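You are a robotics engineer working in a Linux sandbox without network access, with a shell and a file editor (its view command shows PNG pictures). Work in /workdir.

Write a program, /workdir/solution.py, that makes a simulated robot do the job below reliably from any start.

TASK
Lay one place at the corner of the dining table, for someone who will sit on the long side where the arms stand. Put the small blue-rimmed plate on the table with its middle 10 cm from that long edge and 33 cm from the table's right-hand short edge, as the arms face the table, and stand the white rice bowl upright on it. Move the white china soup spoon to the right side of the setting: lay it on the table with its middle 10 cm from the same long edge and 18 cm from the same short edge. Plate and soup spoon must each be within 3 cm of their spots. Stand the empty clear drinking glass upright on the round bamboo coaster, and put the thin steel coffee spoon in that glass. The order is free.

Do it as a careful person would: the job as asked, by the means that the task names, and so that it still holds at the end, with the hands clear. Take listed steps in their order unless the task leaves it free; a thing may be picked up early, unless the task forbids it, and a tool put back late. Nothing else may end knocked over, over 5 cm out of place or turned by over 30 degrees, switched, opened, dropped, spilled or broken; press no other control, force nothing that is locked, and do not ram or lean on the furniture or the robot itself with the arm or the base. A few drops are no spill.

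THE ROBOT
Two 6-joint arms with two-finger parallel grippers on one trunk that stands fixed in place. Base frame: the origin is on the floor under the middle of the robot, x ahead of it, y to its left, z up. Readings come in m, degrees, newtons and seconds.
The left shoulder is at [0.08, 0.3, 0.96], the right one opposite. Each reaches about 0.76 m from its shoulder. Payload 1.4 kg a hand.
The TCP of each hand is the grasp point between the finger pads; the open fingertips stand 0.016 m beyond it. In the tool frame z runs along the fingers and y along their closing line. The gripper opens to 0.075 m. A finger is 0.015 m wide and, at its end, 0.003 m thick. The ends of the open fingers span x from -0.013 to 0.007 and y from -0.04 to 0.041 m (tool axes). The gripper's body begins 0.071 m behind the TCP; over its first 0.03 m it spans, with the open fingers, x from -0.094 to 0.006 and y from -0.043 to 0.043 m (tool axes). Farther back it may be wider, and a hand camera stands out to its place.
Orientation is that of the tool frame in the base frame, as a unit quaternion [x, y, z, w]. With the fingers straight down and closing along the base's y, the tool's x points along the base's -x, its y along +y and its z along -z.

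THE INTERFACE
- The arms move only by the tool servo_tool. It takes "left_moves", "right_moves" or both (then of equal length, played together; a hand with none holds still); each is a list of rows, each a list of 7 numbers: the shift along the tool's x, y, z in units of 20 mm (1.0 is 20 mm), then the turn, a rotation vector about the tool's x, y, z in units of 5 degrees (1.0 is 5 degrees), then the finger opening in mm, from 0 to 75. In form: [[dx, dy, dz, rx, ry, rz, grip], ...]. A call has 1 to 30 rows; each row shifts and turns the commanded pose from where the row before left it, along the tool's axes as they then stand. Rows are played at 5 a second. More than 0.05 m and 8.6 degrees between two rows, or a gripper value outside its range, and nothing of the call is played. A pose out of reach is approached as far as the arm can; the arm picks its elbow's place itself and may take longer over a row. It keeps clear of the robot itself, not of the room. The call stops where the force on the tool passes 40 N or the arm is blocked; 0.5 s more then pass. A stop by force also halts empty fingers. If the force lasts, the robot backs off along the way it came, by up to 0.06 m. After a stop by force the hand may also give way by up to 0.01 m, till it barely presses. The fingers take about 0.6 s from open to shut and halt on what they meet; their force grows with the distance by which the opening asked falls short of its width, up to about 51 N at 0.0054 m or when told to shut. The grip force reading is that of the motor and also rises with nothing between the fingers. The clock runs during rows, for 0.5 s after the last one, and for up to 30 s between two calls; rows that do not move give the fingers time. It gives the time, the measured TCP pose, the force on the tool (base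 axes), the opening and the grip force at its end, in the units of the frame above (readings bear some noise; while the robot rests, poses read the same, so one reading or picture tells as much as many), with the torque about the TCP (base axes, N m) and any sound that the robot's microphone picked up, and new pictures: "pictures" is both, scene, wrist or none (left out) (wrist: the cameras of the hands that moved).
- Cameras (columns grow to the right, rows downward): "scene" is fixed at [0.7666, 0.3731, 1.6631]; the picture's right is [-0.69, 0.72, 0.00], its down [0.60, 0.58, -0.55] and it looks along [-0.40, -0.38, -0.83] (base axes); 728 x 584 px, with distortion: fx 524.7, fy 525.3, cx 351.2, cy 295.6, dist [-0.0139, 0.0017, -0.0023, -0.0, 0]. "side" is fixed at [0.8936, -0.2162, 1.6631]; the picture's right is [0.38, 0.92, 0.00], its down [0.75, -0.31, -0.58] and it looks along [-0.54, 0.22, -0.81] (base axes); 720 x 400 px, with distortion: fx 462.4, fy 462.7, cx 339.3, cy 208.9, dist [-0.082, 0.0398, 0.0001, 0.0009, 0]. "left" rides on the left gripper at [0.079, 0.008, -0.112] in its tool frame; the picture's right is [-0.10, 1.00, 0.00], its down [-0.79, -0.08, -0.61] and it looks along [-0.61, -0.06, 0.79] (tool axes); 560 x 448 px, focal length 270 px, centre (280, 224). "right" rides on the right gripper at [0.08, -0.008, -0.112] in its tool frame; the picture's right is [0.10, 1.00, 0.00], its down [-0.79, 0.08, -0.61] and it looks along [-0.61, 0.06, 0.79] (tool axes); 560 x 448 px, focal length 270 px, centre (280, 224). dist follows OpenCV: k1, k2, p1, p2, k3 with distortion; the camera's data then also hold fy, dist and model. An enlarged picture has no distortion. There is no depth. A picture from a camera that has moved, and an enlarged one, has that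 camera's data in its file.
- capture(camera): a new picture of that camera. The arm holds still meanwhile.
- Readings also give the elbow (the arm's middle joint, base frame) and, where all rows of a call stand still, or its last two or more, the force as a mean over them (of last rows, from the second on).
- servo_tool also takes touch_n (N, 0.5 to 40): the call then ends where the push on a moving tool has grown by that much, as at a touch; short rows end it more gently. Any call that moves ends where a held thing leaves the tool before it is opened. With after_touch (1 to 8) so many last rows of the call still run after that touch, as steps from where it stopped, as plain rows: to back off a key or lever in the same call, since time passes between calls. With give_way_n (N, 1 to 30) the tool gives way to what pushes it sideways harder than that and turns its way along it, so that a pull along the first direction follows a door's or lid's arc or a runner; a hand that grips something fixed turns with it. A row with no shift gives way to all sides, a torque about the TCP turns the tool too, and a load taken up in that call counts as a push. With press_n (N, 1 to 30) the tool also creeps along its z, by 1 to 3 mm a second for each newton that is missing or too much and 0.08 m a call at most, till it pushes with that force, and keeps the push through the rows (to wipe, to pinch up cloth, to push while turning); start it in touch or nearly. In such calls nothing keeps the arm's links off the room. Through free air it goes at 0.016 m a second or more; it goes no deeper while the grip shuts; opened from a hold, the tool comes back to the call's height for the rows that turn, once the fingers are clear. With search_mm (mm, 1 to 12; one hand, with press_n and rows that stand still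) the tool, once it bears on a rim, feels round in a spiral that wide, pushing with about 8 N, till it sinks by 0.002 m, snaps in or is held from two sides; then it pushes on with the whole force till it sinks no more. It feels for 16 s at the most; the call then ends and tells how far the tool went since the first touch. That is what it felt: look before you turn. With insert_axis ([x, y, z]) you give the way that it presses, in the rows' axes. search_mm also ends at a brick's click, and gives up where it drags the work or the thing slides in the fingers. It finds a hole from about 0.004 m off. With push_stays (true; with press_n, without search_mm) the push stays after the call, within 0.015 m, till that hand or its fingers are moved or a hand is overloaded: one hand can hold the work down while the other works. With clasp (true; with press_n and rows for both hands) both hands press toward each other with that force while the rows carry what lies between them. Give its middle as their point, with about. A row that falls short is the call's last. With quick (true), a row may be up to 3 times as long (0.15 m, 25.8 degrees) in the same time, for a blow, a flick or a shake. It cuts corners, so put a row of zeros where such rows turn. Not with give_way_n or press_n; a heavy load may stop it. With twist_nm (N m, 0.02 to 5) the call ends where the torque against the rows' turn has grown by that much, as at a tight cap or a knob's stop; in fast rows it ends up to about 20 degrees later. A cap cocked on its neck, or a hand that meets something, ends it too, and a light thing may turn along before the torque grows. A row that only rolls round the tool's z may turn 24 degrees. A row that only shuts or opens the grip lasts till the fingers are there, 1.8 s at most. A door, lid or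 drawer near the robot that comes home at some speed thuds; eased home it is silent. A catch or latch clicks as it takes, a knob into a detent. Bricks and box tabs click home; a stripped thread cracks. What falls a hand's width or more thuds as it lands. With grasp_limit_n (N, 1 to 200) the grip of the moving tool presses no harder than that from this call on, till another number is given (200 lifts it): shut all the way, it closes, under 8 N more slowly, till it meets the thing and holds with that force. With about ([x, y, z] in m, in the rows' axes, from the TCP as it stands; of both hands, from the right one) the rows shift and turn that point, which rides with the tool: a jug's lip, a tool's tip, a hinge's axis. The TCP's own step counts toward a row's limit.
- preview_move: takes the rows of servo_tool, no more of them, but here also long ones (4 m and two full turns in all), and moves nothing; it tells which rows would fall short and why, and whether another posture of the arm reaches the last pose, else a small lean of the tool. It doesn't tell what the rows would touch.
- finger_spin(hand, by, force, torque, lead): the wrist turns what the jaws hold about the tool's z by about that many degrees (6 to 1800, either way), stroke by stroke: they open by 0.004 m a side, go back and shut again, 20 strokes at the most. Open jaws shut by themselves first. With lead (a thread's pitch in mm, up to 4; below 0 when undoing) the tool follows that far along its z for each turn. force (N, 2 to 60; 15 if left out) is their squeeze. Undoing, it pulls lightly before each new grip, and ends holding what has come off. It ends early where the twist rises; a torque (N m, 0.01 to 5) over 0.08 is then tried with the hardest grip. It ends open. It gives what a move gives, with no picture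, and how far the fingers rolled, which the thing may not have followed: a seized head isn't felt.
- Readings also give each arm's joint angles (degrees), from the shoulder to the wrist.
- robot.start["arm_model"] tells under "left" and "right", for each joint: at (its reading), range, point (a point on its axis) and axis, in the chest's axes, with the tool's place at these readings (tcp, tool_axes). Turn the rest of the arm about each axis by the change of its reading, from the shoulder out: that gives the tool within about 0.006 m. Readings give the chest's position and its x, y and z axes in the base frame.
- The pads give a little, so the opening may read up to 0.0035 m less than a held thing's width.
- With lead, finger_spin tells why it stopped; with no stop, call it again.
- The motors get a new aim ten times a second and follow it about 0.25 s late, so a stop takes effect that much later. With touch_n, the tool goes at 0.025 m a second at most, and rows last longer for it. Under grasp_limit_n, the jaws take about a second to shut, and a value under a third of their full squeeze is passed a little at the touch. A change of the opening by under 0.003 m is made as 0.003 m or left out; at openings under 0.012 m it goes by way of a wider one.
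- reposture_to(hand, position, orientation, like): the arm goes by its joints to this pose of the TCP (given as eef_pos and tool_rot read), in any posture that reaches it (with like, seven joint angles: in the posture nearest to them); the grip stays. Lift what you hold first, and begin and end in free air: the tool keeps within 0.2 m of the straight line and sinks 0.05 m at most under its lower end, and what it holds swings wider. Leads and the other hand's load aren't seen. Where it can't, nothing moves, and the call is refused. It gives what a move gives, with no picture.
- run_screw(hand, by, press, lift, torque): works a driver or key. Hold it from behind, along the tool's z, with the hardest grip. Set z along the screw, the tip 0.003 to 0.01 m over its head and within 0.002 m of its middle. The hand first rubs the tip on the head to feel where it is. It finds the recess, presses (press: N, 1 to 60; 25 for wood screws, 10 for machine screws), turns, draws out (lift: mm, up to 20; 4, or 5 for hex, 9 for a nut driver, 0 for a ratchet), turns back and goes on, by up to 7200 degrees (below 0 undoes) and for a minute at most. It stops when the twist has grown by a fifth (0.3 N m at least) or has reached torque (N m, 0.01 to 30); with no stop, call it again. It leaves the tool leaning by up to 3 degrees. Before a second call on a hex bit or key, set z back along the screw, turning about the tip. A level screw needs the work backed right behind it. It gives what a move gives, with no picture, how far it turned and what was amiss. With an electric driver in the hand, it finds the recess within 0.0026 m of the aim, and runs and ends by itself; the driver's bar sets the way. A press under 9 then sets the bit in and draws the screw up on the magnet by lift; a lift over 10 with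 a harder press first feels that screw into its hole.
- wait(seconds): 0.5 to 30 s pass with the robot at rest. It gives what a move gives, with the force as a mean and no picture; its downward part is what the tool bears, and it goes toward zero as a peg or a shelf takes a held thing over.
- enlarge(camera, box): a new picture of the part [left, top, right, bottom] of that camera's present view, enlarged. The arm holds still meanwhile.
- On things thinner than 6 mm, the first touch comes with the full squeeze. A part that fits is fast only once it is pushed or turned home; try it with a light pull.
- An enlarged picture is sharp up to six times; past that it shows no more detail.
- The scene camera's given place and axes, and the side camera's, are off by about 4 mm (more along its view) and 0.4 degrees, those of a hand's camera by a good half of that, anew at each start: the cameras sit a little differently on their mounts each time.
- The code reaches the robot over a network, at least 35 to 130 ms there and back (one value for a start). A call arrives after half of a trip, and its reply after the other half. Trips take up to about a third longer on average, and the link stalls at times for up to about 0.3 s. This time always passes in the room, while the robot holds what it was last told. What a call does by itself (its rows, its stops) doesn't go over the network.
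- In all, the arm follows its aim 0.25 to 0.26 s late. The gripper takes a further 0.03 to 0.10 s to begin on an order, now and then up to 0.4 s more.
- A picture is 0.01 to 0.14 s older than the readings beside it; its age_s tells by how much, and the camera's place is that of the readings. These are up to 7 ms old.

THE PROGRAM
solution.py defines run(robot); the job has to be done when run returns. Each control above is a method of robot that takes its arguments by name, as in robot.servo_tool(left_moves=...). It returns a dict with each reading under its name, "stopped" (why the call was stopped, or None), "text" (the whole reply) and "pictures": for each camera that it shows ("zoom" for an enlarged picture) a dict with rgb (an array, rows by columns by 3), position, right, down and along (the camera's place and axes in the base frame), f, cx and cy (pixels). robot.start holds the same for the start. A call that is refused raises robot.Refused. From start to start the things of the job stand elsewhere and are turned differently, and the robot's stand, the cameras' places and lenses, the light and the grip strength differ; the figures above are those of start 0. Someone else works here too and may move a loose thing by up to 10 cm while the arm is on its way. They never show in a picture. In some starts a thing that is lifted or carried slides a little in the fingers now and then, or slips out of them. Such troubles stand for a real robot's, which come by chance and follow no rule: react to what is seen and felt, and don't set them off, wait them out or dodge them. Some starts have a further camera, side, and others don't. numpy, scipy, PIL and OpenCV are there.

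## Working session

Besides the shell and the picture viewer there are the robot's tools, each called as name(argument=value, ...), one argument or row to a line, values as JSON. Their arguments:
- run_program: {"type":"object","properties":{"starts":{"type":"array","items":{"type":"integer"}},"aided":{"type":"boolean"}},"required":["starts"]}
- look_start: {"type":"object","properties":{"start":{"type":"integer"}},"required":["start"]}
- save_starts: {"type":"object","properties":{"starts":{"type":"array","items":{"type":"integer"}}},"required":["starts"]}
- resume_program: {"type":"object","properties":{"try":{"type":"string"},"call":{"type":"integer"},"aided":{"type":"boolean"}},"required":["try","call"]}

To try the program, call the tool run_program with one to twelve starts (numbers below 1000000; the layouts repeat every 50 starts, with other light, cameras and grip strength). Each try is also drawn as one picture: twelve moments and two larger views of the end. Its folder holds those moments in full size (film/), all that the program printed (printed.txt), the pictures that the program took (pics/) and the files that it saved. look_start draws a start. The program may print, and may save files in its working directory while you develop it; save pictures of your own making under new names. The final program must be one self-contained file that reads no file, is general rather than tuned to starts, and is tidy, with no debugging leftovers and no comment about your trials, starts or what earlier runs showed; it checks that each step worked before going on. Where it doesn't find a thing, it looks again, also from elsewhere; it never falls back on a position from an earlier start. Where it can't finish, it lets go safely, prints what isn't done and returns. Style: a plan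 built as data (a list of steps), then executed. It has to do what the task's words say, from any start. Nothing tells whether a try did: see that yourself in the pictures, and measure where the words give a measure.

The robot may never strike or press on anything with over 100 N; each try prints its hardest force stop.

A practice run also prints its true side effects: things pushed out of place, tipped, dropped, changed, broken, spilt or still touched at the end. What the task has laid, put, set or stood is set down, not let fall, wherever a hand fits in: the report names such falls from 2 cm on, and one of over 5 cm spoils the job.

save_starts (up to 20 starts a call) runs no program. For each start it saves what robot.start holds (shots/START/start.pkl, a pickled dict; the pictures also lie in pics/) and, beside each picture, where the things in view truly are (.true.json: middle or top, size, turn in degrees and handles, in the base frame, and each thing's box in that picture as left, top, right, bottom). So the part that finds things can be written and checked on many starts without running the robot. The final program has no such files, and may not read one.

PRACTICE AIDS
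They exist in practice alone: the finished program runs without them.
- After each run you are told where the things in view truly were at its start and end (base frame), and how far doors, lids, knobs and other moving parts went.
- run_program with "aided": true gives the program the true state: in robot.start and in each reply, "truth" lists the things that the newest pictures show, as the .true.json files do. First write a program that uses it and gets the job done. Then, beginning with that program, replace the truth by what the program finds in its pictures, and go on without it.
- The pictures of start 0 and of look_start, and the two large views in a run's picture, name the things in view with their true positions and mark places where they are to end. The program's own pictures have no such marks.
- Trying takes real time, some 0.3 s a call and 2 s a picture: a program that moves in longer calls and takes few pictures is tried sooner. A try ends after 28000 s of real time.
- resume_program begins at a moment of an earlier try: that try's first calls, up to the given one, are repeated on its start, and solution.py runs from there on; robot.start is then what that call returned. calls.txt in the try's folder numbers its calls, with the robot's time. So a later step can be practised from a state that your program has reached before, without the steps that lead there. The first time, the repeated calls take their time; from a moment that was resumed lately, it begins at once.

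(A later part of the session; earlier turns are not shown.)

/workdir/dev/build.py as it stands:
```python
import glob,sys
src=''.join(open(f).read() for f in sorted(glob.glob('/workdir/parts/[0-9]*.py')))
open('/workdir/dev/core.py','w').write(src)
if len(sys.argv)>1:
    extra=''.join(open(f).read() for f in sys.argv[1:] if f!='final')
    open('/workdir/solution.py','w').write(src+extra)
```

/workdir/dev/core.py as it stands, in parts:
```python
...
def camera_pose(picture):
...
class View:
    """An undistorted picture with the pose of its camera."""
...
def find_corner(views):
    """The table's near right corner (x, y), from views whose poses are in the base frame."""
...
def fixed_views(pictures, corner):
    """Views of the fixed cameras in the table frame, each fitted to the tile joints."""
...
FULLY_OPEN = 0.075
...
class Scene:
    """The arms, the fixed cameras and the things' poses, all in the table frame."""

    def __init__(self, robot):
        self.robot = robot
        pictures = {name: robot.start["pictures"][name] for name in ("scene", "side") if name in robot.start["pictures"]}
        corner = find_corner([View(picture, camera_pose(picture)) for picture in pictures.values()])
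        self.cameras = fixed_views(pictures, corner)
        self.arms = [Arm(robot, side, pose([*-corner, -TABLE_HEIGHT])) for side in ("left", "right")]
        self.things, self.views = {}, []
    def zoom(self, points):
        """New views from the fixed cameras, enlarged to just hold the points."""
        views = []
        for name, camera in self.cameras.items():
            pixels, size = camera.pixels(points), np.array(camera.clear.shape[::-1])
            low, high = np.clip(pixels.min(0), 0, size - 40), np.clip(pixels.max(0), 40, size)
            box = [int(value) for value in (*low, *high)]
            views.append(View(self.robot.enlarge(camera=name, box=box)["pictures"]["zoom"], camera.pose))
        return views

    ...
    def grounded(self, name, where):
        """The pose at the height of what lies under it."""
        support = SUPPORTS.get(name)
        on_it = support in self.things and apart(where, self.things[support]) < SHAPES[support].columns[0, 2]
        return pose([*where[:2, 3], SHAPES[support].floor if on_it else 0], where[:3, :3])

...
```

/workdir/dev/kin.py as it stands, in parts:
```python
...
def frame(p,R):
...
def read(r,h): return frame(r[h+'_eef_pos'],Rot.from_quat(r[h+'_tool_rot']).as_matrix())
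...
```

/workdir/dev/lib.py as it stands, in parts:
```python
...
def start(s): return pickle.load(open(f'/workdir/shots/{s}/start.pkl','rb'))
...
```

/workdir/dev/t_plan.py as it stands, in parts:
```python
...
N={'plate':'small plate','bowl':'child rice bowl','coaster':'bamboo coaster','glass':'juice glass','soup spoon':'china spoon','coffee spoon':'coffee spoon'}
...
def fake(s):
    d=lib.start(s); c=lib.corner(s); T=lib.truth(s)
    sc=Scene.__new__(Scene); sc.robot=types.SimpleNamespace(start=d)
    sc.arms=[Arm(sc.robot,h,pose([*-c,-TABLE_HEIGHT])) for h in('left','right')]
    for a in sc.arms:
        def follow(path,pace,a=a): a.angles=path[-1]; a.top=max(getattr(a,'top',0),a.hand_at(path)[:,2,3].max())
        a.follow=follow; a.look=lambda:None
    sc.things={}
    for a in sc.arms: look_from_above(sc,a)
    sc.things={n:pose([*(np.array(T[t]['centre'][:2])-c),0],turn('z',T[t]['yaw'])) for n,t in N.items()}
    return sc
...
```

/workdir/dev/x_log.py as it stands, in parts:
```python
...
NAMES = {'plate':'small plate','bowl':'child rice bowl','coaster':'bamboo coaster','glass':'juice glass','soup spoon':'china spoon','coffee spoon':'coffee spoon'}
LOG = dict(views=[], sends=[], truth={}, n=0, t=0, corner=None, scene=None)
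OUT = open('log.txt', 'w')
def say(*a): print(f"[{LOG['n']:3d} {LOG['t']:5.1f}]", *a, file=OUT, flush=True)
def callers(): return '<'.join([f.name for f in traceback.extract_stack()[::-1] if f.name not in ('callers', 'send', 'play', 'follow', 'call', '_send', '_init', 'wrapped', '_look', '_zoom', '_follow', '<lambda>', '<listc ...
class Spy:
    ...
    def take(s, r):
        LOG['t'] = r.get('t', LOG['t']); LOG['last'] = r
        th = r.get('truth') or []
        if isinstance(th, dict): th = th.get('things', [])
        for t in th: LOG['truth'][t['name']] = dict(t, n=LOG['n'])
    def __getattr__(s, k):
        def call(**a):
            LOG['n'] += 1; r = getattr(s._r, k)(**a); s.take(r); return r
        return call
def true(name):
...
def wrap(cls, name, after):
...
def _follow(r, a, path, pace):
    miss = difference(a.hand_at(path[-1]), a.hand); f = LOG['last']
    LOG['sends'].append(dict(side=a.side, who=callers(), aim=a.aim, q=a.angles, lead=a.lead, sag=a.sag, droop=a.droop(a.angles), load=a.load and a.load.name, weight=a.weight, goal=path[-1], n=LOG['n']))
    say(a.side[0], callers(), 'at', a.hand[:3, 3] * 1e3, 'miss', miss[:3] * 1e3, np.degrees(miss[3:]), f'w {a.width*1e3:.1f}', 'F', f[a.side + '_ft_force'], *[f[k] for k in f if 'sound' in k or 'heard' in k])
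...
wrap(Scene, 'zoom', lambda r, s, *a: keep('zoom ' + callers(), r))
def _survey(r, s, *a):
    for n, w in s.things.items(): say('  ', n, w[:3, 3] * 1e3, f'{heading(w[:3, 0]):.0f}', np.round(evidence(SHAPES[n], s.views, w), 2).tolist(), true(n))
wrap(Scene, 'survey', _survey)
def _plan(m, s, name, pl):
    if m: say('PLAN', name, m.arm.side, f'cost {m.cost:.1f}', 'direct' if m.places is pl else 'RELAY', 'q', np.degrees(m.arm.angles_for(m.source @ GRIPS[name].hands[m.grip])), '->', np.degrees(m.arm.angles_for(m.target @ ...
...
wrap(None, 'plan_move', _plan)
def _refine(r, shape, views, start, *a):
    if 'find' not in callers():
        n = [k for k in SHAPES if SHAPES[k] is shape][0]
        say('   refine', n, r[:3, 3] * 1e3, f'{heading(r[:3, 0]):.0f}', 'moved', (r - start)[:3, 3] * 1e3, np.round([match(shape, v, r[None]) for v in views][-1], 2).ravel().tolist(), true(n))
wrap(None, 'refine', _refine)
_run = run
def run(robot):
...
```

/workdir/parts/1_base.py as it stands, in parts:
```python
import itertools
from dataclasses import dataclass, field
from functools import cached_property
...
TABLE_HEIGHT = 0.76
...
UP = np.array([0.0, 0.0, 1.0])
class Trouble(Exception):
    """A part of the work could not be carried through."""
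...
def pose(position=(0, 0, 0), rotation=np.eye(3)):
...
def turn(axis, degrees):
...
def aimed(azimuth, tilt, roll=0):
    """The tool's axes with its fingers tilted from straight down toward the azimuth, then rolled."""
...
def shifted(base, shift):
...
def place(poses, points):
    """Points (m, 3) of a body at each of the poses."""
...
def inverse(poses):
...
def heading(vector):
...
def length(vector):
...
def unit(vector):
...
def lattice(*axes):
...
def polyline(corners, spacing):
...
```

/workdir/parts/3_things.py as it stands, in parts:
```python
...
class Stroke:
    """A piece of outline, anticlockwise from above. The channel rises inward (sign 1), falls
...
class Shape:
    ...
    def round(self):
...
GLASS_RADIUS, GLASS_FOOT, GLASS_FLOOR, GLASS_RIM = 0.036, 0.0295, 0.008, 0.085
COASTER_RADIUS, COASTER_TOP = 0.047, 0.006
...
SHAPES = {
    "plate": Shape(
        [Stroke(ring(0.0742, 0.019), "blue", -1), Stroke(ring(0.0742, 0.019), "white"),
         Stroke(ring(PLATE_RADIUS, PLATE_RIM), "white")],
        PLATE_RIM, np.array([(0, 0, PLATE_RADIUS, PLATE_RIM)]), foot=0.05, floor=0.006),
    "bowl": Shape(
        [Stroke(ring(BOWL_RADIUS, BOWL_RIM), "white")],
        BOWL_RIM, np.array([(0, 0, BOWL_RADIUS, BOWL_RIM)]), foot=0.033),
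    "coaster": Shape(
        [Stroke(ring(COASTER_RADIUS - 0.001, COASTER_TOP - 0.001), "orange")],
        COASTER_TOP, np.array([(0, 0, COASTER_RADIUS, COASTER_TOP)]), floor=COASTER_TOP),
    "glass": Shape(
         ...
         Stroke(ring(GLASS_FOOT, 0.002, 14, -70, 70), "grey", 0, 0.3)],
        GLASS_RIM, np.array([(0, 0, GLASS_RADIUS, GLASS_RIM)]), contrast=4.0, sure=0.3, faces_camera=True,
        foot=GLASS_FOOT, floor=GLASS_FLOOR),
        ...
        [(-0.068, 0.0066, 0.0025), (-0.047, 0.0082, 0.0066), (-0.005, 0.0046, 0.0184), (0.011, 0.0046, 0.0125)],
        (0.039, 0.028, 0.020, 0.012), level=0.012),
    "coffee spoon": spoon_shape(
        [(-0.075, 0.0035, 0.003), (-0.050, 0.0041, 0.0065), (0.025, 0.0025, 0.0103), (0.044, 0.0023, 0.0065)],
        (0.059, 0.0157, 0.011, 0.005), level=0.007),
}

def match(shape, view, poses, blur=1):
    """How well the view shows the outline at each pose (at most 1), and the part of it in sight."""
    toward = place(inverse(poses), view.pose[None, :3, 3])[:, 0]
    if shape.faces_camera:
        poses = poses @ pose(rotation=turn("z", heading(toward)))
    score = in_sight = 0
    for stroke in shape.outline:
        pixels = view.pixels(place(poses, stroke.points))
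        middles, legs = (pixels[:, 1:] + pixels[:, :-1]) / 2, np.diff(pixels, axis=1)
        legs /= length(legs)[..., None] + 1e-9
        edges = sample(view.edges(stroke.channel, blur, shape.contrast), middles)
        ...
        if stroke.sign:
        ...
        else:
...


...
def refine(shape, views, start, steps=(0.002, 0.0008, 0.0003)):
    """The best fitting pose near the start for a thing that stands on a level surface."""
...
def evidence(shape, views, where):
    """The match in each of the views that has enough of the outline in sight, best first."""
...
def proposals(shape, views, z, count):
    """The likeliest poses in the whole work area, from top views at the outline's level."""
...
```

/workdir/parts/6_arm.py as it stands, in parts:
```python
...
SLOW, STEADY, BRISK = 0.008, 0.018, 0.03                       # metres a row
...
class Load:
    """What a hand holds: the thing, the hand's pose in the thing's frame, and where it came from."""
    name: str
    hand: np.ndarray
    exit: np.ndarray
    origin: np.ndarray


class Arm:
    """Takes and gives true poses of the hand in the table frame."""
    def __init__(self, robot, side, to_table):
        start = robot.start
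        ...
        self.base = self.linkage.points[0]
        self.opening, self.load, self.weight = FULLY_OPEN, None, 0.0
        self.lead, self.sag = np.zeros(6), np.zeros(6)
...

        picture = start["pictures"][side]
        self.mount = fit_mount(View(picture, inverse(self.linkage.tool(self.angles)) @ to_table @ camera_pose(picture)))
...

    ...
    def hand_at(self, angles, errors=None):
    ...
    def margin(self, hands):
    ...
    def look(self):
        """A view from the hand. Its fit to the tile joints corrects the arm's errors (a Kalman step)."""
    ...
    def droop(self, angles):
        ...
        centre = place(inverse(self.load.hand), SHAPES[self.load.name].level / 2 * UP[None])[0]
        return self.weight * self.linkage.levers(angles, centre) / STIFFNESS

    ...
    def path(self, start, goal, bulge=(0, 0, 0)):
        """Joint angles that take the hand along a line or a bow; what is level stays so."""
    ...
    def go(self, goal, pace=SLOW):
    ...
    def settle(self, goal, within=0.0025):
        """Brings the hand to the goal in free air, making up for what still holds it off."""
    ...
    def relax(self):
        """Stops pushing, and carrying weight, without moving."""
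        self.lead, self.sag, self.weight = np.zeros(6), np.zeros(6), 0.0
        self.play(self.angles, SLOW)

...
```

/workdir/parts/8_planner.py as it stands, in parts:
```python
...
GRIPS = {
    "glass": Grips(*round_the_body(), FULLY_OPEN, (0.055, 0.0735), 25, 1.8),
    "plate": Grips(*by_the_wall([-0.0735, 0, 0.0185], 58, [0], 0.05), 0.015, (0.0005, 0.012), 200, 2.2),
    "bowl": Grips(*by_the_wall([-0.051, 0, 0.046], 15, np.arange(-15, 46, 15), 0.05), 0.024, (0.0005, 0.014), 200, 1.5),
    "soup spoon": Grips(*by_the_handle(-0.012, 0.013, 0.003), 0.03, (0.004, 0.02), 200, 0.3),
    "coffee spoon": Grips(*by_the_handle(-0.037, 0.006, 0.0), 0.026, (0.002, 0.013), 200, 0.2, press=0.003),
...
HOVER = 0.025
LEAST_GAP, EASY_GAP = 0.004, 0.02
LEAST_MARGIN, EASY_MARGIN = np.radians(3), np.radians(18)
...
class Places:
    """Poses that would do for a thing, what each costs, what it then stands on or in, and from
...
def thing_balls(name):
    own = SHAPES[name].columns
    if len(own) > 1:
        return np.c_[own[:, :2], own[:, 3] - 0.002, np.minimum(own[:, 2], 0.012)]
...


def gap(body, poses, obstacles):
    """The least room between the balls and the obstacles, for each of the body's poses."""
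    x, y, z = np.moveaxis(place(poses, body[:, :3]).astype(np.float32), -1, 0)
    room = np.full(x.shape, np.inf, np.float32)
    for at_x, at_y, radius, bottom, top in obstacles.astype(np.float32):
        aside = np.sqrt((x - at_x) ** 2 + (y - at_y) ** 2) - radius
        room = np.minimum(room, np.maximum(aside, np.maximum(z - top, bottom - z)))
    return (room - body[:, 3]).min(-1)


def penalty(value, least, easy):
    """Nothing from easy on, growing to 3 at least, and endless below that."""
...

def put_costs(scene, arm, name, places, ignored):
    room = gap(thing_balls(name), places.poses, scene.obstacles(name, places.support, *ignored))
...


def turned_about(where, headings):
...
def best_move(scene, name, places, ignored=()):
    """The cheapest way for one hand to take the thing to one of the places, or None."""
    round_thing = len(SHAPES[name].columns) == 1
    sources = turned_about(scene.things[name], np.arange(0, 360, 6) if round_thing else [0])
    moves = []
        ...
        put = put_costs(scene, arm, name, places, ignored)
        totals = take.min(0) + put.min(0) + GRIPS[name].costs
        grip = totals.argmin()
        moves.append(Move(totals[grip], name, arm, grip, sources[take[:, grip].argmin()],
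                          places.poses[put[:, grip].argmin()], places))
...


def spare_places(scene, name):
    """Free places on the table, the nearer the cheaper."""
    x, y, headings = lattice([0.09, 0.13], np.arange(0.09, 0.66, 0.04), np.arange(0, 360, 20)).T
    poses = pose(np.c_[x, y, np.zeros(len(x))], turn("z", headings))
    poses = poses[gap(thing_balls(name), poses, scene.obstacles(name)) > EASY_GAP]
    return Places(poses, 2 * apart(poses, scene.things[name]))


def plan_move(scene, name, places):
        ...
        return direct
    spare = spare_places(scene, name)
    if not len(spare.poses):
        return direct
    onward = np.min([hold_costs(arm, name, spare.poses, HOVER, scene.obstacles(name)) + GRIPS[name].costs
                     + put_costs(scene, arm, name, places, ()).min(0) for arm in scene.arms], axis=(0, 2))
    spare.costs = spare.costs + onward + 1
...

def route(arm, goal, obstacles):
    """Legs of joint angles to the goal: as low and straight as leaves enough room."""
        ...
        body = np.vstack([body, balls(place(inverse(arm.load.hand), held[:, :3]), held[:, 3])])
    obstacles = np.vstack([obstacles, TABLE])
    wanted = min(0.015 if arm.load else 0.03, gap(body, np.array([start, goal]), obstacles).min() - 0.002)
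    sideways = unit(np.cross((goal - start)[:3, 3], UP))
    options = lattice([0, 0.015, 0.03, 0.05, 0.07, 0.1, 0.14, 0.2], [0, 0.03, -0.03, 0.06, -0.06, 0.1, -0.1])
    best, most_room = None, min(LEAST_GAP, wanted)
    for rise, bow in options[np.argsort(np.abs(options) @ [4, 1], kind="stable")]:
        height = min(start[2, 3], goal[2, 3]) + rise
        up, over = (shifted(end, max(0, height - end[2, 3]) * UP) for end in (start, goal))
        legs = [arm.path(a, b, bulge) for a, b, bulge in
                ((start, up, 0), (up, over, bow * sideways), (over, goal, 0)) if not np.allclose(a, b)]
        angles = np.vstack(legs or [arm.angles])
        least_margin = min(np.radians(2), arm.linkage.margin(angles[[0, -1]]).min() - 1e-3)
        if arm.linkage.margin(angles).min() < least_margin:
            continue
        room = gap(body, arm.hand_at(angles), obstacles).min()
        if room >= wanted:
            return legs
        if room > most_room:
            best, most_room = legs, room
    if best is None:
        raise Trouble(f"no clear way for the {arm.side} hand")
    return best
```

```bash
cd /workdir && cat > parts/7_scene.py <<'E'
# ---------------------------------------------------------------------------------------------
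# What is known about the table
# ---------------------------------------------------------------------------------------------

SUPPORTS = {"glass": "coaster", "bowl": "plate"}
FARTHEST_SHIFT = 0.13
# Obstacles are upright cylinders (x, y, radius, bottom, top). Beyond the coaster, the table is
# taken by other things, and farther back by tall ones.
TABLE = np.array([(0, 0, 9, -1, 0)])
FAR_SIDE = np.array([(9.297, 0.4, 9, 0, 0.07), (9.42, 0.4, 9, 0, 0.25)])
ANYTHING = np.array([(0, 0, 9, 0, GLASS_RIM + COASTER_TOP)])


def on_end(where):
    return abs(where[2, 0]) > 0.5


def columns(name, where):
    """The room that a thing takes. A spoon that stands in the glass may lean any way."""
    if on_end(where):
        return np.array([(*where[:2, 3], 0.075, GLASS_RIM, 0.15)])
    own = SHAPES[name].columns
    tops = place(where, own[:, [0, 1, 3]])
    return np.c_[tops[:, :2], own[:, 2], np.zeros(len(own)), tops[:, 2]]


def apart(a, b):
    return length((a - b)[..., :2, 3])


def surroundings(where, reach):
    return where[:3, 3] + lattice([-reach, reach], [-reach, reach], [0, 0.1])


class Scene:
    """The arms, the fixed cameras and the things' poses, all in the table frame."""

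    def __init__(self, robot):
        self.robot = robot
        pictures = {name: picture for name, picture in robot.start["pictures"].items() if name in ("scene", "side")}
        corner = find_corner([View(picture, camera_pose(picture)) for picture in pictures.values()])
        self.cameras = fixed_views(pictures, corner)
        self.arms = [Arm(robot, side, pose([*-corner, -TABLE_HEIGHT])) for side in ("left", "right")]
        self.things, self.tries = {}, Counter()

    def zoom(self, points=lattice([-0.01, 0.33], [-0.01, 0.78], [0, 0.1])):
        """New views from the fixed cameras, enlarged to just hold the points."""
        views = []
        for name, camera in self.cameras.items():
            pixels, size = camera.pixels(points), np.array(camera.clear.shape[::-1])
            low, high = np.clip(pixels.min(0), 0, size - 40), np.clip(pixels.max(0), 40, size)
            box = [int(value) for value in (*low, *high)]
            views.append(View(self.robot.enlarge(camera=name, box=box)["pictures"]["zoom"], camera.pose))
        return views

    def obstacles(self, *without):
        return np.vstack([FAR_SIDE] + [columns(name, where) for name, where in self.things.items()
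                                       if name not in without])

    def grounded(self, name, where):
        """The pose at the height of what lies under it."""
        support = SUPPORTS.get(name)
        on_it = support in self.things and apart(where, self.things[support]) < SHAPES[support].columns[0, 2]
        return pose([*where[:2, 3], SHAPES[support].floor if on_it else 0], where[:3, :3])

    def confirm(self, name, views):
        """Whether one of the views shows the thing where it should be. If so, its pose is refined."""
        where = refine(SHAPES[name], views, self.things[name])
        shown = max(evidence(SHAPES[name], views, where), default=0) > SHAPES[name].sure
        if shown:
            self.things[name] = self.grounded(name, where)
        return shown

    def find(self, name, views):
        """The pose at which the views agree in showing the thing, or None."""
        shape = SHAPES[name]
        alike = [where for other, where in self.things.items() if other != name and not SHAPES[other].round]
        best, most = None, 0
        for guess in proposals(shape, views, 0, 6):
            where = refine(shape, views, self.grounded(name, guess))
            scores = evidence(shape, views, where)
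            if not shape.round and any(apart(where, other) < 0.025 for other in alike):
                continue
            if sum(scores) > most and np.mean(scores[:2]) > shape.sure:
                best, most = where, sum(scores)
        return best

    def notice_moves(self, views):
        """Raises Trouble if the views show a thing in a new place. A hidden one counts as unmoved."""
        for name, before in list(self.things.items()):
            if on_end(before) or self.confirm(name, views):
                continue
            where = self.find(name, views)
            if where is not None and apart(where, before) < FARTHEST_SHIFT:
                self.things[name] = where
                raise Trouble(f"the {name} has been moved")

    def spoon_in_glass(self):
        """Whether close views show a handle that leans in the glass."""
        glass = pose(self.things["glass"][:3, 3])
        views = self.zoom(glass[:3, 3] + lattice([-0.07, 0.07], [-0.07, 0.07], [0.02, 0.15]))
        return leaning_match(views, glass) > HANDLE.sure


E
python - <<'E'
p='/workdir/parts/1_base.py'; s=open(p).read()
s=s.replace("from dataclasses import dataclass, field","from collections import Counter\nfrom dataclasses import dataclass")
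open(p,'w').write(s)

p='/workdir/parts/3_things.py'; s=open(p).read()
s=s.replace("foot=0.05, floor=0.006),","sure=0.5, foot=0.05, floor=0.006),")
s=s.replace("BOWL_RIM)]), foot=0.033)","BOWL_RIM)]), sure=0.55, foot=0.033)")
s=s.replace("COASTER_TOP)]), floor=COASTER_TOP)","COASTER_TOP)]), sure=0.4, floor=COASTER_TOP)")
s=s.replace("contrast=4.0, sure=0.3,","contrast=4.0, sure=0.33,")
s=s.replace("level=0.012)","level=0.012, sure=0.65)").replace("level=0.007)","level=0.007, sure=0.6)")
s=s.replace('''

def match(shape''','''# The upper part of the coffee spoon's handle, along z from the spoon's tip, whichever way it is rolled.
HANDLE = Shape([Stroke(polyline([(0, side, 0.06), (0, side, 0.148)], 0.003), "grey", 0) for side in (-0.0025, 0.0025)],
               0, None, contrast=4.0, sure=-1, faces_camera=True)


def match(shape''',1)
s+='''def leaning_match(views, glass):
    """The best match of a handle that stands on the glass's floor and leans on its rim."""
    rims, tips = lattice(np.arange(0, 360, 2), np.arange(-0.026, 0.005, 0.003)).T
    leans = np.degrees(np.arctan2(GLASS_RADIUS - 0.003 - tips, GLASS_RIM - GLASS_FLOOR))
    poses = glass @ pose(rotation=turn("z", rims)) @ pose(np.outer(tips, [1, 0, 0]) + GLASS_FLOOR * UP, turn("y", leans))
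    return np.mean([match(HANDLE, view, poses, 2)[0] for view in views], 0).max()


'''
open(p,'w').write(s)

p='/workdir/parts/6_arm.py'; s=open(p).read()
s=s.replace('''    """What a hand holds: the thing, the hand's pose in the thing's frame, and where it came from."""
    name: str
    hand: np.ndarray
    exit: np.ndarray
    origin: np.ndarray
''','''    """What a hand is at: the thing, the grip's number, the hand's pose in the thing's frame, where
    the thing came from and how much of its weight the hand bears."""
    name: str
    grip: int
    hand: np.ndarray
    origin: np.ndarray
    weight: float = 0.0
''')
s=s.replace("self.opening, self.load, self.weight = FULLY_OPEN, None, 0.0","self.opening, self.load = FULLY_OPEN, None")
s=s.replace("return self.weight * self.linkage","return self.load.weight * self.linkage")
s=s.replace('''        """Stops pushing, and carrying weight, without moving."""
        self.lead, self.sag, self.weight = np.zeros(6), np.zeros(6), 0.0''','''        """Stops pushing, and carrying weight, without moving."""
        self.lead, self.sag = np.zeros(6), np.zeros(6)''')
open(p,'w').write(s)

p='/workdir/parts/8_planner.py'; s=open(p).read()
s=s.replace('''def gap(body, poses, obstacles):
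    """The least room between the balls and the obstacles, for each of the body's poses."""
    x, y, z = np.moveaxis(place(poses, body[:, :3]).astype(np.float32), -1, 0)
    room = np.full(x.shape, np.inf, np.float32)
    for at_x, at_y, radius, bottom, top in obstacles.astype(np.float32):
        aside = np.sqrt((x - at_x) ** 2 + (y - at_y) ** 2) - radius
        room = np.minimum(room, np.maximum(aside, np.maximum(z - top, bottom - z)))
    return (room - body[:, 3]).min(-1)
''','''def gaps(body, poses, obstacles):
    """The room between the balls and each obstacle (first axis), for each of the body's poses."""
    x, y, z = np.moveaxis(place(poses, body[:, :3]).astype(np.float32), -1, 0)
    rooms = []
    for at_x, at_y, radius, bottom, top in obstacles.astype(np.float32):
        aside = np.sqrt((x - at_x) ** 2 + (y - at_y) ** 2) - radius
        rooms.append((np.maximum(aside, np.maximum(z - top, bottom - z)) - body[:, 3]).min(-1))
    return np.array(rooms)


def gap(body, poses, obstacles):
    return gaps(body, poses, obstacles).min(0)
''')
s=s.replace("""    own = SHAPES[name].columns
    if len(own) > 1:""","""    own = SHAPES[name].columns
    if not SHAPES[name].round:""")
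s=s.replace('''    round_thing = len(SHAPES[name].columns) == 1
    sources = turned_about(scene.things[name], np.arange(0, 360, 6) if round_thing else [0])''','''    sources = turned_about(scene.things[name], np.arange(0, 360, 6) if SHAPES[name].round else [0])''')
s=s.replace('''        totals = take.min(0) + put.min(0) + GRIPS[name].costs
        grip = totals.argmin()
''','''        totals = take.min(0) + put.min(0) + GRIPS[name].costs
        grip = np.argmin(totals + [0.3 * scene.tries[name, arm.side, k] for k in range(len(totals))])
''')
s=s.replace("def put_costs(scene, arm, name, places, ignored):","def put_costs(scene, arm, name, places, ignored=()):").replace("places, ()).min(0)","places).min(0)")
s=s.replace('''def spare_places(scene, name):
    """Free places on the table, the nearer the cheaper."""
    x, y, headings = lattice([0.09, 0.13], np.arange(0.09, 0.66, 0.04), np.arange(0, 360, 20)).T
    poses = pose(np.c_[x, y, np.zeros(len(x))], turn("z", headings))
    poses = poses[gap(thing_balls(name), poses, scene.obstacles(name)) > EASY_GAP]
    return Places(poses, 2 * apart(poses, scene.things[name]))
''','''def spare_places(scene, name, own):
    """The thing's own place and free ones on the table, the nearer to that the cheaper."""
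    x, y, headings = lattice([0.09, 0.13], np.arange(0.09, 0.66, 0.04), np.arange(0, 360, 20)).T
    poses = pose(np.c_[x, y, np.zeros(len(x))], turn("z", headings))
    poses = np.vstack([own[None], poses[gap(thing_balls(name), poses, scene.obstacles(name)) > EASY_GAP]])
    return Places(poses, 2 * apart(poses, own))
''')
s=s.replace('''    spare = spare_places(scene, name)
    if not len(spare.poses):
        return direct
''','''    spare = spare_places(scene, name, scene.things[name])
''')
s=s.replace('''def route(arm''','''def clear_the_way(scene, name, places):
    """A move that takes aside the thing which keeps the named one from the places, or None."""
    for other, where in scene.things.items():
        if other in (name, places.support) or other not in GRIPS or on_end(where):
            continue
        wanted = best_move(scene, name, places, (other,))
        if wanted:
            spare = spare_places(scene, other, where)
            room = np.minimum(apart(spare.poses, wanted.source), apart(spare.poses, wanted.target))
            spare.costs = spare.costs + penalty(room, 0.15, 0.25)
            move = best_move(scene, other, spare)
            if move:
                return move
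    return None


def route(arm''')
a=s.index("    obstacles = np.vstack([obstacles, TABLE])")
s=s[:a]+'''    obstacles = np.vstack([obstacles, TABLE])
    at_ends = gaps(body, np.array([start, goal]), obstacles).min(1) - 0.002
    wanted, needed = np.minimum(at_ends, 0.015 if arm.load else 0.03), np.minimum(at_ends, LEAST_GAP)
    sideways = unit(np.cross((goal - start)[:3, 3], UP))
    options = lattice([0, 0.015, 0.03, 0.05, 0.07, 0.1, 0.14, 0.2], [0, 0.03, -0.03, 0.06, -0.06, 0.1, -0.1])
    best, least_lack = None, np.inf
    for rise, bow in options[np.argsort(np.abs(options) @ [4, 1], kind="stable")]:
        height = min(start[2, 3], goal[2, 3]) + rise
        up, over = (shifted(end, max(0, height - end[2, 3]) * UP) for end in (start, goal))
        legs = [arm.path(a, b, bulge) for a, b, bulge in
                ((start, up, 0), (up, over, bow * sideways), (over, goal, 0)) if not np.allclose(a, b)]
        angles = np.vstack(legs or [arm.angles])
        least_margin = min(np.radians(2), arm.linkage.margin(angles[[0, -1]]).min() - 1e-3)
        if arm.linkage.margin(angles).min() < least_margin:
            continue
        room = gaps(body, arm.hand_at(angles), obstacles).min(1)
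        lack = (wanted - room).max()
        if lack <= 0:
            return legs
        if lack < least_lack and (room >= needed).all():
            best, least_lack = legs, lack
    if best is None:
        raise Trouble(f"no clear way for the {arm.side} hand")
    return best


'''
s=s.replace("0.0185], 58, [0], 0.05)","0.018], 60, [0], 0.05)")
open(p,'w').write(s)
E
cat > parts/9_job.py <<'E'
# ---------------------------------------------------------------------------------------------
# Handling the things
# ---------------------------------------------------------------------------------------------

# Where the hands look from, and from where after that.
LOOKOUTS = [{"left": [(0.05, 0.6), (0.04, 0.42)], "right": [(0.05, 0.1), (0.04, 0.28)]},
            {"left": [(0.1, 0.7), (-0.04, 0.52), (0.1, 0.5)], "right": [(0.1, 0.02), (-0.04, 0.18), (0.1, 0.2)]}]
EMPTY = 0.0005
ROUNDS = 24


def travel(arm, goal, obstacles, pace=BRISK):
    for leg in route(arm, goal, obstacles):
        arm.follow(leg[1:], pace)


def park(scene, arm):
    """Takes the open hand up and out of the cameras' way."""
    outward = 22 if arm.side == "left" else -22
    goal = pose(arm.base + turn("z", outward) @ [0.27, 0, 0.1], aimed(outward, 20))
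    if length((arm.hand - goal)[:3, 3]) < 0.02:
        return
    rises = shifted(arm.hand, np.outer(np.arange(0.13 - arm.hand[2, 3], 0.005, -0.01), UP))
    rises = [rise for rise in rises if arm.margin(rise) > 0]
    if rises:
        arm.go(rises[0], STEADY)
    arm.opening = FULLY_OPEN
    travel(arm, goal, np.vstack([scene.obstacles(), ANYTHING]))


def look_from_above(scene, arm, spots):
    views = []
    for x, y in spots:
        point = np.array([x, y, 0.19])
        hands = pose(point, aimed(heading(point - arm.base), np.arange(10, 50, 5)))
        travel(arm, hands[np.argmax(arm.margin(hands) > EASY_MARGIN)], np.vstack([scene.obstacles(), ANYTHING]))
        views.append(arm.look())
    park(scene, arm)
    return views


def survey(scene):
    """Sees whether all things are where they should be, and seeks those that are not."""
    views, from_hands = scene.zoom(), []
    for name, where in list(scene.things.items()):
        if on_end(where) or not scene.confirm(name, views):
            del scene.things[name]
    for lookouts in [None, *LOOKOUTS]:
        if lookouts:
            from_hands += [view for arm in scene.arms for view in look_from_above(scene, arm, lookouts[arm.side])]
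            views = scene.zoom() + from_hands
            for name in SHAPES:
                if name not in scene.things and (where := scene.find(name, views)) is not None:
                    scene.things[name] = where
        if "coffee spoon" not in scene.things and "glass" in scene.things and scene.spoon_in_glass():
            scene.things["coffee spoon"] = scene.things["glass"] @ pose(rotation=turn("y", 90))
        if len(scene.things) == len(SHAPES):
            return


def check_hold(arm):
    if arm.width < GRIPS[arm.load.name].widths[0]:
        raise Trouble(f"the {arm.load.name} has slipped from the hand")


def take(scene, move):
    arm, name, grips = move.arm, move.name, GRIPS[move.name]
    grip, way_out = grips.hands[move.grip], grips.exits[move.grip]
    travel(arm, move.source @ shifted(grip, way_out), scene.obstacles())
    if not scene.confirm(name, [arm.look()] + scene.zoom(surroundings(move.source, 0.1))):
        raise Trouble(f"the {name} is no longer in its place")
    source = pose(scene.things[name][:3, 3], (move.source if SHAPES[name].round else scene.things[name])[:3, :3])
    scene.tries[name, arm.side, move.grip] += 1
    arm.grip(grips.opening)
    arm.load = Load(name, move.grip, grip, source)
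    near = source @ shifted(grip, 0.6 * way_out)
    arm.go(near)
    arm.settle(near)
    arm.go(shifted(source @ grip, -grips.press * UP))
    arm.grip(0, grasp_limit_n=grips.squeeze)
    if not grips.widths[0] <= arm.width <= grips.widths[1]:
        raise Trouble(f"the fingers have not closed on the {name} as they should")
    del scene.things[name]
    arm.load.weight = grips.weight
    above = shifted(source @ grip, HOVER * UP)
    arm.go(above)
    arm.settle(above, 0.004)
    check_hold(arm)


def let_go(arm):
    """Opens the hand and backs it away from the thing."""
    grips, load = GRIPS[arm.load.name], arm.load
    arm.relax()
    arm.grip(grips.opening)
    arm.load = None
    arm.go(shifted(arm.hand, (arm.hand @ inverse(load.hand))[:3, :3] @ grips.exits[load.grip]))


def set_down(scene, arm, target):
    """Lowers the thing until the hand stays behind its aim, and lets it go."""
    hand = target @ arm.load.hand
    for depth in (0.008, 0.014, 0.02, 0.026):
        arm.go(shifted(hand, -depth * UP))
        if arm.hand[2, 3] > hand[2, 3] - depth + 0.005:
            break
    scene.things[arm.load.name] = target
    let_go(arm)


def put(scene, arm, target, drop):
    above = shifted(target @ arm.load.hand, drop * UP)
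    travel(arm, above, scene.obstacles(), STEADY)
    check_hold(arm)
    arm.look()
    scene.notice_moves(scene.zoom())
    arm.settle(above)
    check_hold(arm)
    set_down(scene, arm, target)


def free_hand(scene, arm):
    """Puts what the hand still carries on a free place, and parks the hand."""
    load = arm.load
    if load and load.weight and arm.width > EMPTY:
        places = spare_places(scene, load.name, load.origin)
        put(scene, arm, places.poses[put_costs(scene, arm, load.name, places)[:, load.grip].argmin()], places.drop)
    elif load:
        let_go(arm)
    park(scene, arm)


# ---------------------------------------------------------------------------------------------
# The plan
# ---------------------------------------------------------------------------------------------

@dataclass
class Lay:
    """Lay the thing on the table with its middle at the spot, pointing away from the edge."""
    name: str
    spot: tuple
    support = None

    def __str__(self):
        return f"lay the {self.name} {100 * self.spot[0]:.0f} cm and {100 * self.spot[1]:.0f} cm from the edges"

    def places(self, scene):
        headings = np.arange(-180, 180, 6)
        costs = np.zeros(len(headings)) if SHAPES[self.name].round else np.abs(headings) / 60
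        return Places(turned_about(pose([*self.spot, 0]), headings), costs)

    def holds(self, scene):
        return apart(scene.things[self.name], pose([*self.spot, 0])) < 0.018


@dataclass
class Stand:
    """Stand the thing upright in the middle of the support."""
    name: str
    support: str

    def __str__(self):
        return f"stand the {self.name} on the {self.support}"

    def places(self, scene):
        middle = pose([*scene.things[self.support][:2, 3], SHAPES[self.support].floor])
        return Places(turned_about(middle, np.arange(0, 360, 6)), np.zeros(60), self.support)

    def holds(self, scene):
        return apart(scene.things[self.name], scene.things[self.support]) < 0.013


@dataclass
class Insert:
    """Put the spoon into the support, its bowl down and its handle leaning away from the hand."""
    name: str
    support: str

    def __str__(self):
        return f"put the {self.name} in the {self.support}"

    def places(self, scene):
        headings, leans = lattice(np.arange(0, 360, 6), [-12, -6, 0, 6, 12]).T
        tips = np.c_[-0.04 * np.sin(np.radians(leans)), np.zeros(len(leans)), np.full(len(leans), GLASS_FLOOR)]
        poses = turned_about(pose(scene.things[self.support][:3, 3]), headings) \
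            @ pose(tips, turn("y", 90 + leans) @ turn("x", 180)) @ pose([-0.075, 0, -0.003])
        return Places(poses, (12 - leans) / 20, self.support, GLASS_RIM - GLASS_FLOOR + 0.02)

    def holds(self, scene):
        return on_end(scene.things[self.name])


PLAN = [
    Stand("glass", "coaster"),
    Insert("coffee spoon", "glass"),
    Lay("soup spoon", (0.10, 0.18)),
    Lay("plate", (0.10, 0.33)),
    Stand("bowl", "plate"),
]


def in_view(scene, step):
    return all(name in scene.things for name in (step.name, step.support) if name)


def open_steps(scene):
    return [step for step in PLAN if not (in_view(scene, step) and step.holds(scene))]


def next_move(scene):
    """The move for the first open step that can be done, else one that makes room for a step."""
    steps = open_steps(scene)
    ready = [step for step in steps if in_view(scene, step) and step.support not in [other.name for other in steps]]
    moves = (planner(scene, step.name, step.places(scene)) for planner in (plan_move, clear_the_way) for step in ready)
    return next(filter(None, moves), None)


def run(robot):
    scene = Scene(robot)
    for rounds_left in range(ROUNDS, -3, -1):
        try:
            for arm in scene.arms:
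                free_hand(scene, arm)
            survey(scene)
            move = next_move(scene) if rounds_left > 0 else None
            if move is None:
                break
            take(scene, move)
            put(scene, move.arm, move.target, move.places.drop)
        except Trouble as trouble:
            print(trouble)
    print("\n".join(f"Not done: {step}" for step in open_steps(scene)) or "The place is laid.")
E
python - <<'E'
p='/workdir/dev/x_log.py'; s=open(p).read()
s=s.replace("weight=a.weight,","weight=a.load and a.load.weight,")
s=s.replace('''def _survey(r, s, *a):
    for n, w in s.things.items(): say('  ', n, w[:3, 3] * 1e3, f'{heading(w[:3, 0]):.0f}', np.round(evidence(SHAPES[n], s.views, w), 2).tolist(), true(n))
wrap(Scene, 'survey', _survey)
''','''def _refine(r, shape, views, start, *a): LOG['refined'] = r
wrap(None, 'refine', _refine)
def _confirm(ok, s, n, views):
    w = LOG['refined']; say('   confirm', callers(), n, 'OK' if ok else 'NO', w[:3, 3] * 1e3, f'{heading(w[:3, 0]):.0f}', np.round([np.ravel(match(SHAPES[n], v, w[None])) for v in views], 2).tolist(), true(n))
wrap(Scene, 'confirm', _confirm)
def _find(w, s, n, views):
    if w is None: say('   find', n, None, true(n))
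    else: say('   find', n, w[:3, 3] * 1e3, f'{heading(w[:3, 0]):.0f}', np.round(evidence(SHAPES[n], views, w), 2).tolist(), true(n))
wrap(Scene, 'find', _find)
wrap(None, 'leaning_match', lambda r, *a: say('   leaning', f'{r:.2f}', true('coffee spoon')))
_print = print
def print(*a, **k):
    if not k: say('PRINT', *a); _print(f"[{LOG['n']}]", *a)
    else: _print(*a, **k)
''')
a=s.index("def _refine(r, shape, views, start, *a):\n    if 'find'"); b=s.index("_run = run")
s=s[:a]+s[b:]
s=s.replace("        for t in th: LOG['truth'][t['name']] = dict(t, n=LOG['n'])","""        for t in th:
            old = LOG['truth'].get(t['name']); LOG['truth'][t['name']] = dict(t, n=LOG['n'])
            held = [NAMES[a.load.name] for a in LOG['scene'].arms if a.load] if LOG['scene'] else []
            if old and t['name'] not in held and 'centre' in t and length(np.array(t['centre']) - old['centre']) > .004: say('MOVED', t['name'], f"since {old['n']}", (np.array(t['centre']) - old['centre']) * 1e3, 'yaw', old['yaw'], t['yaw'], 'tilt', t['tilt'])
        if r.get('stopped'): say('STOPPED', r['stopped'])""")
s=s.replace("def say(*a): print(","def say(*a): _print(").replace("OUT = open('log.txt', 'w')","OUT = open('log.txt', 'w'); _print = print").replace("_print = print\ndef print","def print")
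open(p,'w').write(s)

p='/workdir/dev/t_plan.py'; s=open(p).read()
a=s.index("    sc.things={}\n    for a in sc.arms: look"); 
s=s[:a]+'''    sc.things={}; sc.tries=Counter()
    for a in sc.arms: park(sc,a)
    for L in LOOKOUTS:
        for a in sc.arms: look_from_above(sc,a,L[a.side])
    sc.things={n:pose([*(np.array(T[t]['centre'][:2])-c),0],turn('z',T[t]['yaw'])) for n,t in N.items()}
    return sc
def sim(sc,m):
    a=m.arm; g=GRIPS[m.name]; grip,out=g.hands[m.grip],g.exits[m.grip]
    travel(a,m.source@shifted(grip,out),sc.obstacles()); a.opening=g.opening
    a.go(shifted(m.source@grip,HOVER*UP)); a.load=Load(m.name,m.grip,grip,m.source); del sc.things[m.name]; a.opening=g.widths[0]; a.top=0
    travel(a,shifted(m.target@grip,m.places.drop*UP),sc.obstacles()); top=a.top-(m.source@grip)[2,3]
    a.go(m.target@shifted(grip,out)); a.load=None; a.opening=g.opening; sc.things[m.name]=m.target; park(sc,a)
    return top
def play(sc):
    line=''
    try:
        for k in range(12):
            m=next_move(sc)
            if m is None: break
            top=sim(sc,m); h=GRIPS[m.name].hands[m.grip]
            line+=f"| {m.name[:6]} {m.arm.side[0]} {m.cost:.1f} t{np.degrees(np.arccos(-h[2,2])):.0f} z{top*100:.0f} "+(f"h{heading(m.target[:3,0]):.0f} " if m.name=='soup spoon' else '')
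    except Trouble as e: line+=f'TROUBLE {e}'
    return line+(' OPEN '+str([s.name for s in open_steps(sc)]) if open_steps(sc) else '')
if __name__=='__main__':
  for s in map(int,sys.argv[1:]) if sys.argv[1:] else range(40):
    t0=time.time(); print(f'{s:2d}',play(fake(s)),f'{time.time()-t0:.0f}s',flush=True)
'''
open(p,'w').write(s)
E
python dev/build.py dev/x_log.py && python dev/t_plan.py
```

```text
 0 | glass r 0.1 t50 z3 | coffee r 0.7 t10 z20 | soup s r 0.5 t25 z2 h12 | plate l 0.3 t60 z2 | bowl r 0.8 t15 z4  1s
 1 | glass r 0.1 t50 z7 | coffee r 0.3 t5 z21 | soup s r 0.5 t25 z3 h12 | plate l 0.3 t60 z2 | bowl r 0.8 t15 z4  1s
 2 | glass l 0.1 t50 z3 | coffee r 0.5 t10 z20 | soup s r 0.7 t30 z3 h18 | plate r 0.4 t60 z3 | bowl r 0.8 t15 z4  1s
 3 | glass l 0.1 t50 z3 | coffee l 2.0 t15 z20 | soup s r 0.8 t40 z3 h0 | plate l 0.4 t60 z3 | bowl r 0.8 t15 z4  1s
 4 | glass r 0.1 t50 z7 | coffee r 0.3 t0 z21  OPEN ['soup spoon', 'plate', 'bowl'] 2s
 5 | glass r 0.1 t50 z7 | coffee r 2.0 t30 z21 | soup s r 1.1 t40 z2 h12 | plate l 0.3 t60 z3 | bowl r 0.8 t15 z4  1s
 6 | glass l 0.1 t50 z3 | coffee l 0.3 t0 z21 | soup s r 0.4 t30 z3 h0 | plate l 0.4 t60 z2 | bowl r 0.8 t15 z4  1s
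 7 | glass l 0.1 t50 z3 | coffee r 0.4 t10 z20 | soup s l 0.6 t25 z3 h-6 | plate r 0.4 t60 z3 | bowl r 0.8 t15 z4  1s
 8 | glass l 0.1 t50 z3 | coffee r 0.3 t0 z21 | soup s r 0.0 t5 z3 h0 | plate l 0.3 t60 z3 | bowl r 0.8 t15 z4  1s
 9 | glass l 0.1 t50 z3 | coffee r 2.9 t15 z21 | soup s r 0.8 t40 z3 h0 | plate r 0.3 t60 z2 | bowl r 0.8 t15 z4  1s
10 | glass l 0.1 t50 z3 | coffee r 1.4 t0 z3 | coffee r 0.3 t0 z21 | soup s r 1.1 t40 z2 h12 | plate l 0.3 t60 z3 | bowl r 0.8 t15 z4  1s
11 | glass r 0.1 t50 z3 | coffee r 0.3 t0 z21 | soup s r 1.0 t45 z3 h0 | plate l 0.3 t60 z2 | bowl r 0.8 t15 z4  0s
12 | glass r 0.1 t50 z3 | coffee l 0.3 t0 z21 | plate r 0.6 t60 z2 | soup s l 4.4 t30 z2 h60 | soup s r 0.5 t20 z3 h18 | plate r 0.3 t60 z2 | bowl r 0.8 t15 z4  2s
13 | glass r 0.1 t50 z3 | coffee r 1.4 t0 z2 | coffee r 0.3 t0 z21 | soup s r 0.4 t30 z3 h0 | plate l 0.3 t60 z3 | bowl r 0.8 t15 z4  1s
14 | glass r 0.1 t50 z3 | coffee r 1.4 t0 z2 | coffee r 0.3 t0 z21 | soup s r 0.2 t20 z3 h0 | plate l 0.3 t60 z2 | bowl r 0.8 t15 z4  2s
15 | glass r 0.1 t50 z3 | coffee r 0.5 t15 z20 | soup s r 0.6 t35 z3 h0 | plate l 0.3 t60 z3 | bowl r 0.8 t15 z4  1s
16 | glass l 0.1 t50 z3 | coffee r 0.7 t10 z20 | soup s r 0.0 t10 z3 h0 | plate r 0.5 t60 z3 | bowl r 0.8 t15 z4  1s
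17 | glass r 0.1 t50 z3 | coffee r 0.3 t5 z21 | soup s r 1.0 t40 z2 h12 | plate l 0.3 t60 z3 | bowl r 0.8 t15 z4  1s
18 | glass l 0.1 t50 z3 | coffee r 1.3 t0 z2 | coffee r 0.3 t0 z21 | soup s r 0.3 t25 z3 h0 | plate l 0.3 t60 z3 | bowl r 0.8 t15 z4  2s
19 | glass l 0.1 t50 z3 | coffee r 0.3 t5 z21 | soup s r 0.5 t30 z3 h6 | plate l 0.4 t60 z3 | bowl r 0.8 t15 z4  1s
20 | glass r 0.1 t50 z3 | coffee l 0.9 t25 z21 | soup s r 0.4 t30 z3 h0 | plate l 0.4 t60 z3 | bowl r 0.8 t15 z4  1s
21 | glass l 0.1 t50 z3 | coffee r 0.3 t0 z21 | soup s r 0.2 t20 z3 h0 | plate r 0.4 t60 z2 | bowl r 0.8 t15 z4  1s
22 | glass r 0.1 t50 z8 | coffee r 0.6 t15 z20 | soup s r 0.5 t15 z3 h24 | plate r 0.4 t60 z3 | bowl r 0.8 t15 z4  1s
23 | glass r 0.1 t50 z8 | coffee l 1.5 t20 z21 | soup s r 0.8 t30 z3 h18 | plate r 0.5 t60 z3 | bowl r 0.8 t15 z4  1s
24 | glass l 0.1 t50 z3 | coffee l 0.3 t0 z21 | soup s l 0.6 t25 z3 h-6 | plate r 0.3 t60 z2 | bowl r 0.8 t15 z4  0s
25 | glass r 0.1 t50 z3 | coffee r 2.9 t0 z2 | coffee l 0.3 t5 z21 | soup s r 0.1 t15 z3 h0 | plate r 0.4 t60 z3 | bowl r 0.8 t15 z4  1s
26 | glass l 0.1 t50 z3 | coffee r 0.3 t5 z21 | soup s r 0.4 t30 z3 h0 | plate l 0.4 t60 z2 | bowl r 0.8 t15 z4  1s
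27 | glass r 0.1 t50 z3 | coffee r 0.3 t0 z21 | soup s r 1.1 t45 z3 h0 | plate l 0.3 t60 z3 | bowl r 0.8 t15 z4  1s
28 | glass l 0.1 t50 z3 | coffee l 0.3 t0 z21 | soup s r 2.7 t30 z3 h0 | plate r 0.3 t60 z2 | bowl r 0.8 t15 z4  1s
29 | glass l 0.1 t50 z3 | coffee l 1.0 t15 z20 | soup s r 1.2 t40 z3 h12 | plate l 0.4 t60 z2 | bowl r 0.8 t15 z4  1s
30 | glass l 0.1 t50 z3 | coffee r 1.0 t15 z20 | soup s r 0.1 t15 z3 h0 | plate r 0.5 t60 z2 | bowl r 0.8 t15 z4  1s
31 | glass r 0.1 t50 z3 | coffee r 1.4 t0 z3 | coffee r 0.3 t0 z21 | soup s r 0.5 t30 z3 h0 | plate l 0.3 t60 z3 | bowl r 0.8 t15 z4  1s
32 | glass r 0.1 t50 z3 | coffee r 0.4 t10 z20 | soup s l 0.5 t25 z3 h-6 | plate r 0.3 t60 z2 | bowl r 0.8 t15 z4  1s
33 | glass r 0.1 t50 z3 | coffee r 0.4 t10 z21 | soup s r 2.8 t45 z3 h0 | plate l 0.3 t60 z3 | bowl r 0.8 t15 z4  1s
34 | glass l 0.1 t50 z3 | coffee r 1.8 t20 z21 | soup s r 0.3 t10 z3 h12 | plate l 0.4 t60 z3 | bowl r 0.8 t15 z4  1s
35 | glass r 0.1 t50 z4 | coffee r 0.3 t0 z21 | soup s r 0.3 t10 z2 h12 | plate l 0.3 t60 z3 | bowl r 0.8 t15 z4  1s
36 | glass r 0.1 t50 z3 | coffee l 0.3 t0 z21 | soup s r 1.1 t45 z2 h6 | plate r 0.3 t60 z2 | bowl r 0.8 t15 z4  1s
37 | glass r 0.6 t55 z8 | coffee r 2.5 t25 z21 | soup s r 1.5 t40 z2 h42 | plate l 0.3 t60 z2 | bowl r 0.8 t15 z4  1s
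38 | glass l 0.1 t50 z3 | coffee r 0.4 t10 z20 | soup s l 0.2 t15 z3 h-6 | plate r 0.4 t60 z2 | bowl r 0.8 t15 z4  1s
39 | glass r 0.1 t50 z3 | coffee r 0.3 t0 z21 | soup s r 0.0 t5 z3 h0 | plate r 0.4 t60 z3 | bowl r 0.8 t15 z4  1s
```

```bash
cd /workdir && python - <<'E'
p='/workdir/parts/7_scene.py'; s=open(p).read()
s=s.replace('''    """The room that a thing takes. A spoon that stands in the glass may lean any way."""
    if on_end(where):
        return np.array([(*where[:2, 3], 0.075, GLASS_RIM, 0.15)])
''','')
s=s.replace('''        """Whether close views show a handle that leans in the glass."""''','''        """The pose at which close views show the coffee spoon leaning in the glass, or None."""''')
s=s.replace('''        return leaning_match(views, glass) > HANDLE.sure
''','''        score, handle = leaning_match(views, glass)
        return handle @ pose(0.075 * UP, turn("y", 90)) if score > HANDLE.sure else None
''')
open(p,'w').write(s)
p='/workdir/parts/3_things.py'; s=open(p).read()
s=s.replace('''    """The best match of a handle that stands on the glass's floor and leans on its rim."""''','''    """The best match of a handle that stands on the glass's floor and leans on its rim, and its pose."""''')
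s=s.replace('''    return np.mean([match(HANDLE, view, poses, 2)[0] for view in views], 0).max()
''','''    scores = np.mean([match(HANDLE, view, poses, 2)[0] for view in views], 0)
    return scores.max(), poses[scores.argmax()]
''')
open(p,'w').write(s)
p='/workdir/parts/9_job.py'; s=open(p).read()
s=s.replace('''        if "coffee spoon" not in scene.things and "glass" in scene.things and scene.spoon_in_glass():
            scene.things["coffee spoon"] = scene.things["glass"] @ pose(rotation=turn("y", 90))
''','''        if "coffee spoon" not in scene.things and "glass" in scene.things:
            if (where := scene.spoon_in_glass()) is not None:
                scene.things["coffee spoon"] = where
''')
open(p,'w').write(s)
p='/workdir/dev/x_log.py'; s=open(p).read()
s=s.replace("""say('   leaning', f'{r:.2f}', true""","""say('   leaning', f'{r[0]:.2f}', f'heading {heading(-r[1][:3, 2]):.0f} tilt {np.degrees(np.arcsin(r[1][2, 2])):.0f}', true""")
open(p,'w').write(s)
p='/workdir/dev/t_plan.py'; s=open(p).read()
s=s.replace("sc.things[m.name]=m.target; park(sc,a)\n","sc.things[m.name]=m.target; park(sc,a)\n    if on_end(m.target): sc.things[m.name]=pose(sc.things['glass'][:3,3],turn('z',heading(-m.target[:3,2])))@pose([-.024,0,.008],turn('y',36))@pose(.075*UP,turn('y',90))\n")
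open(p,'w').write(s)
E
python dev/build.py dev/x_log.py && python dev/t_plan.py 4 12 28 33 37
```

```text
 4 | glass r 0.1 t50 z7 | coffee r 0.3 t0 z21 | soup s r 0.5 t25 z2 h12 | plate l 0.3 t60 z3 | bowl r 0.8 t15 z4  1s
12 | glass r 0.1 t50 z3 | coffee l 0.3 t0 z21 | soup s r 1.1 t40 z3 h18 | plate r 0.3 t60 z2 | bowl r 0.8 t15 z4  1s
28 | glass l 0.1 t50 z3 | coffee l 0.3 t0 z21 | soup s r 0.5 t30 z3 h0 | plate r 0.3 t60 z2 | bowl r 0.8 t15 z4  1s
33 | glass r 0.1 t50 z3 | coffee r 0.4 t10 z21 | soup s r 2.8 t45 z3 h0 | plate l 0.3 t60 z3 | bowl r 0.8 t15 z4  1s
37 | glass r 0.6 t55 z8 | coffee r 2.5 t25 z21 | soup s r 1.5 t40 z2 h42 | plate r 0.3 t60 z3 | bowl r 0.8 t15 z4  1s
```

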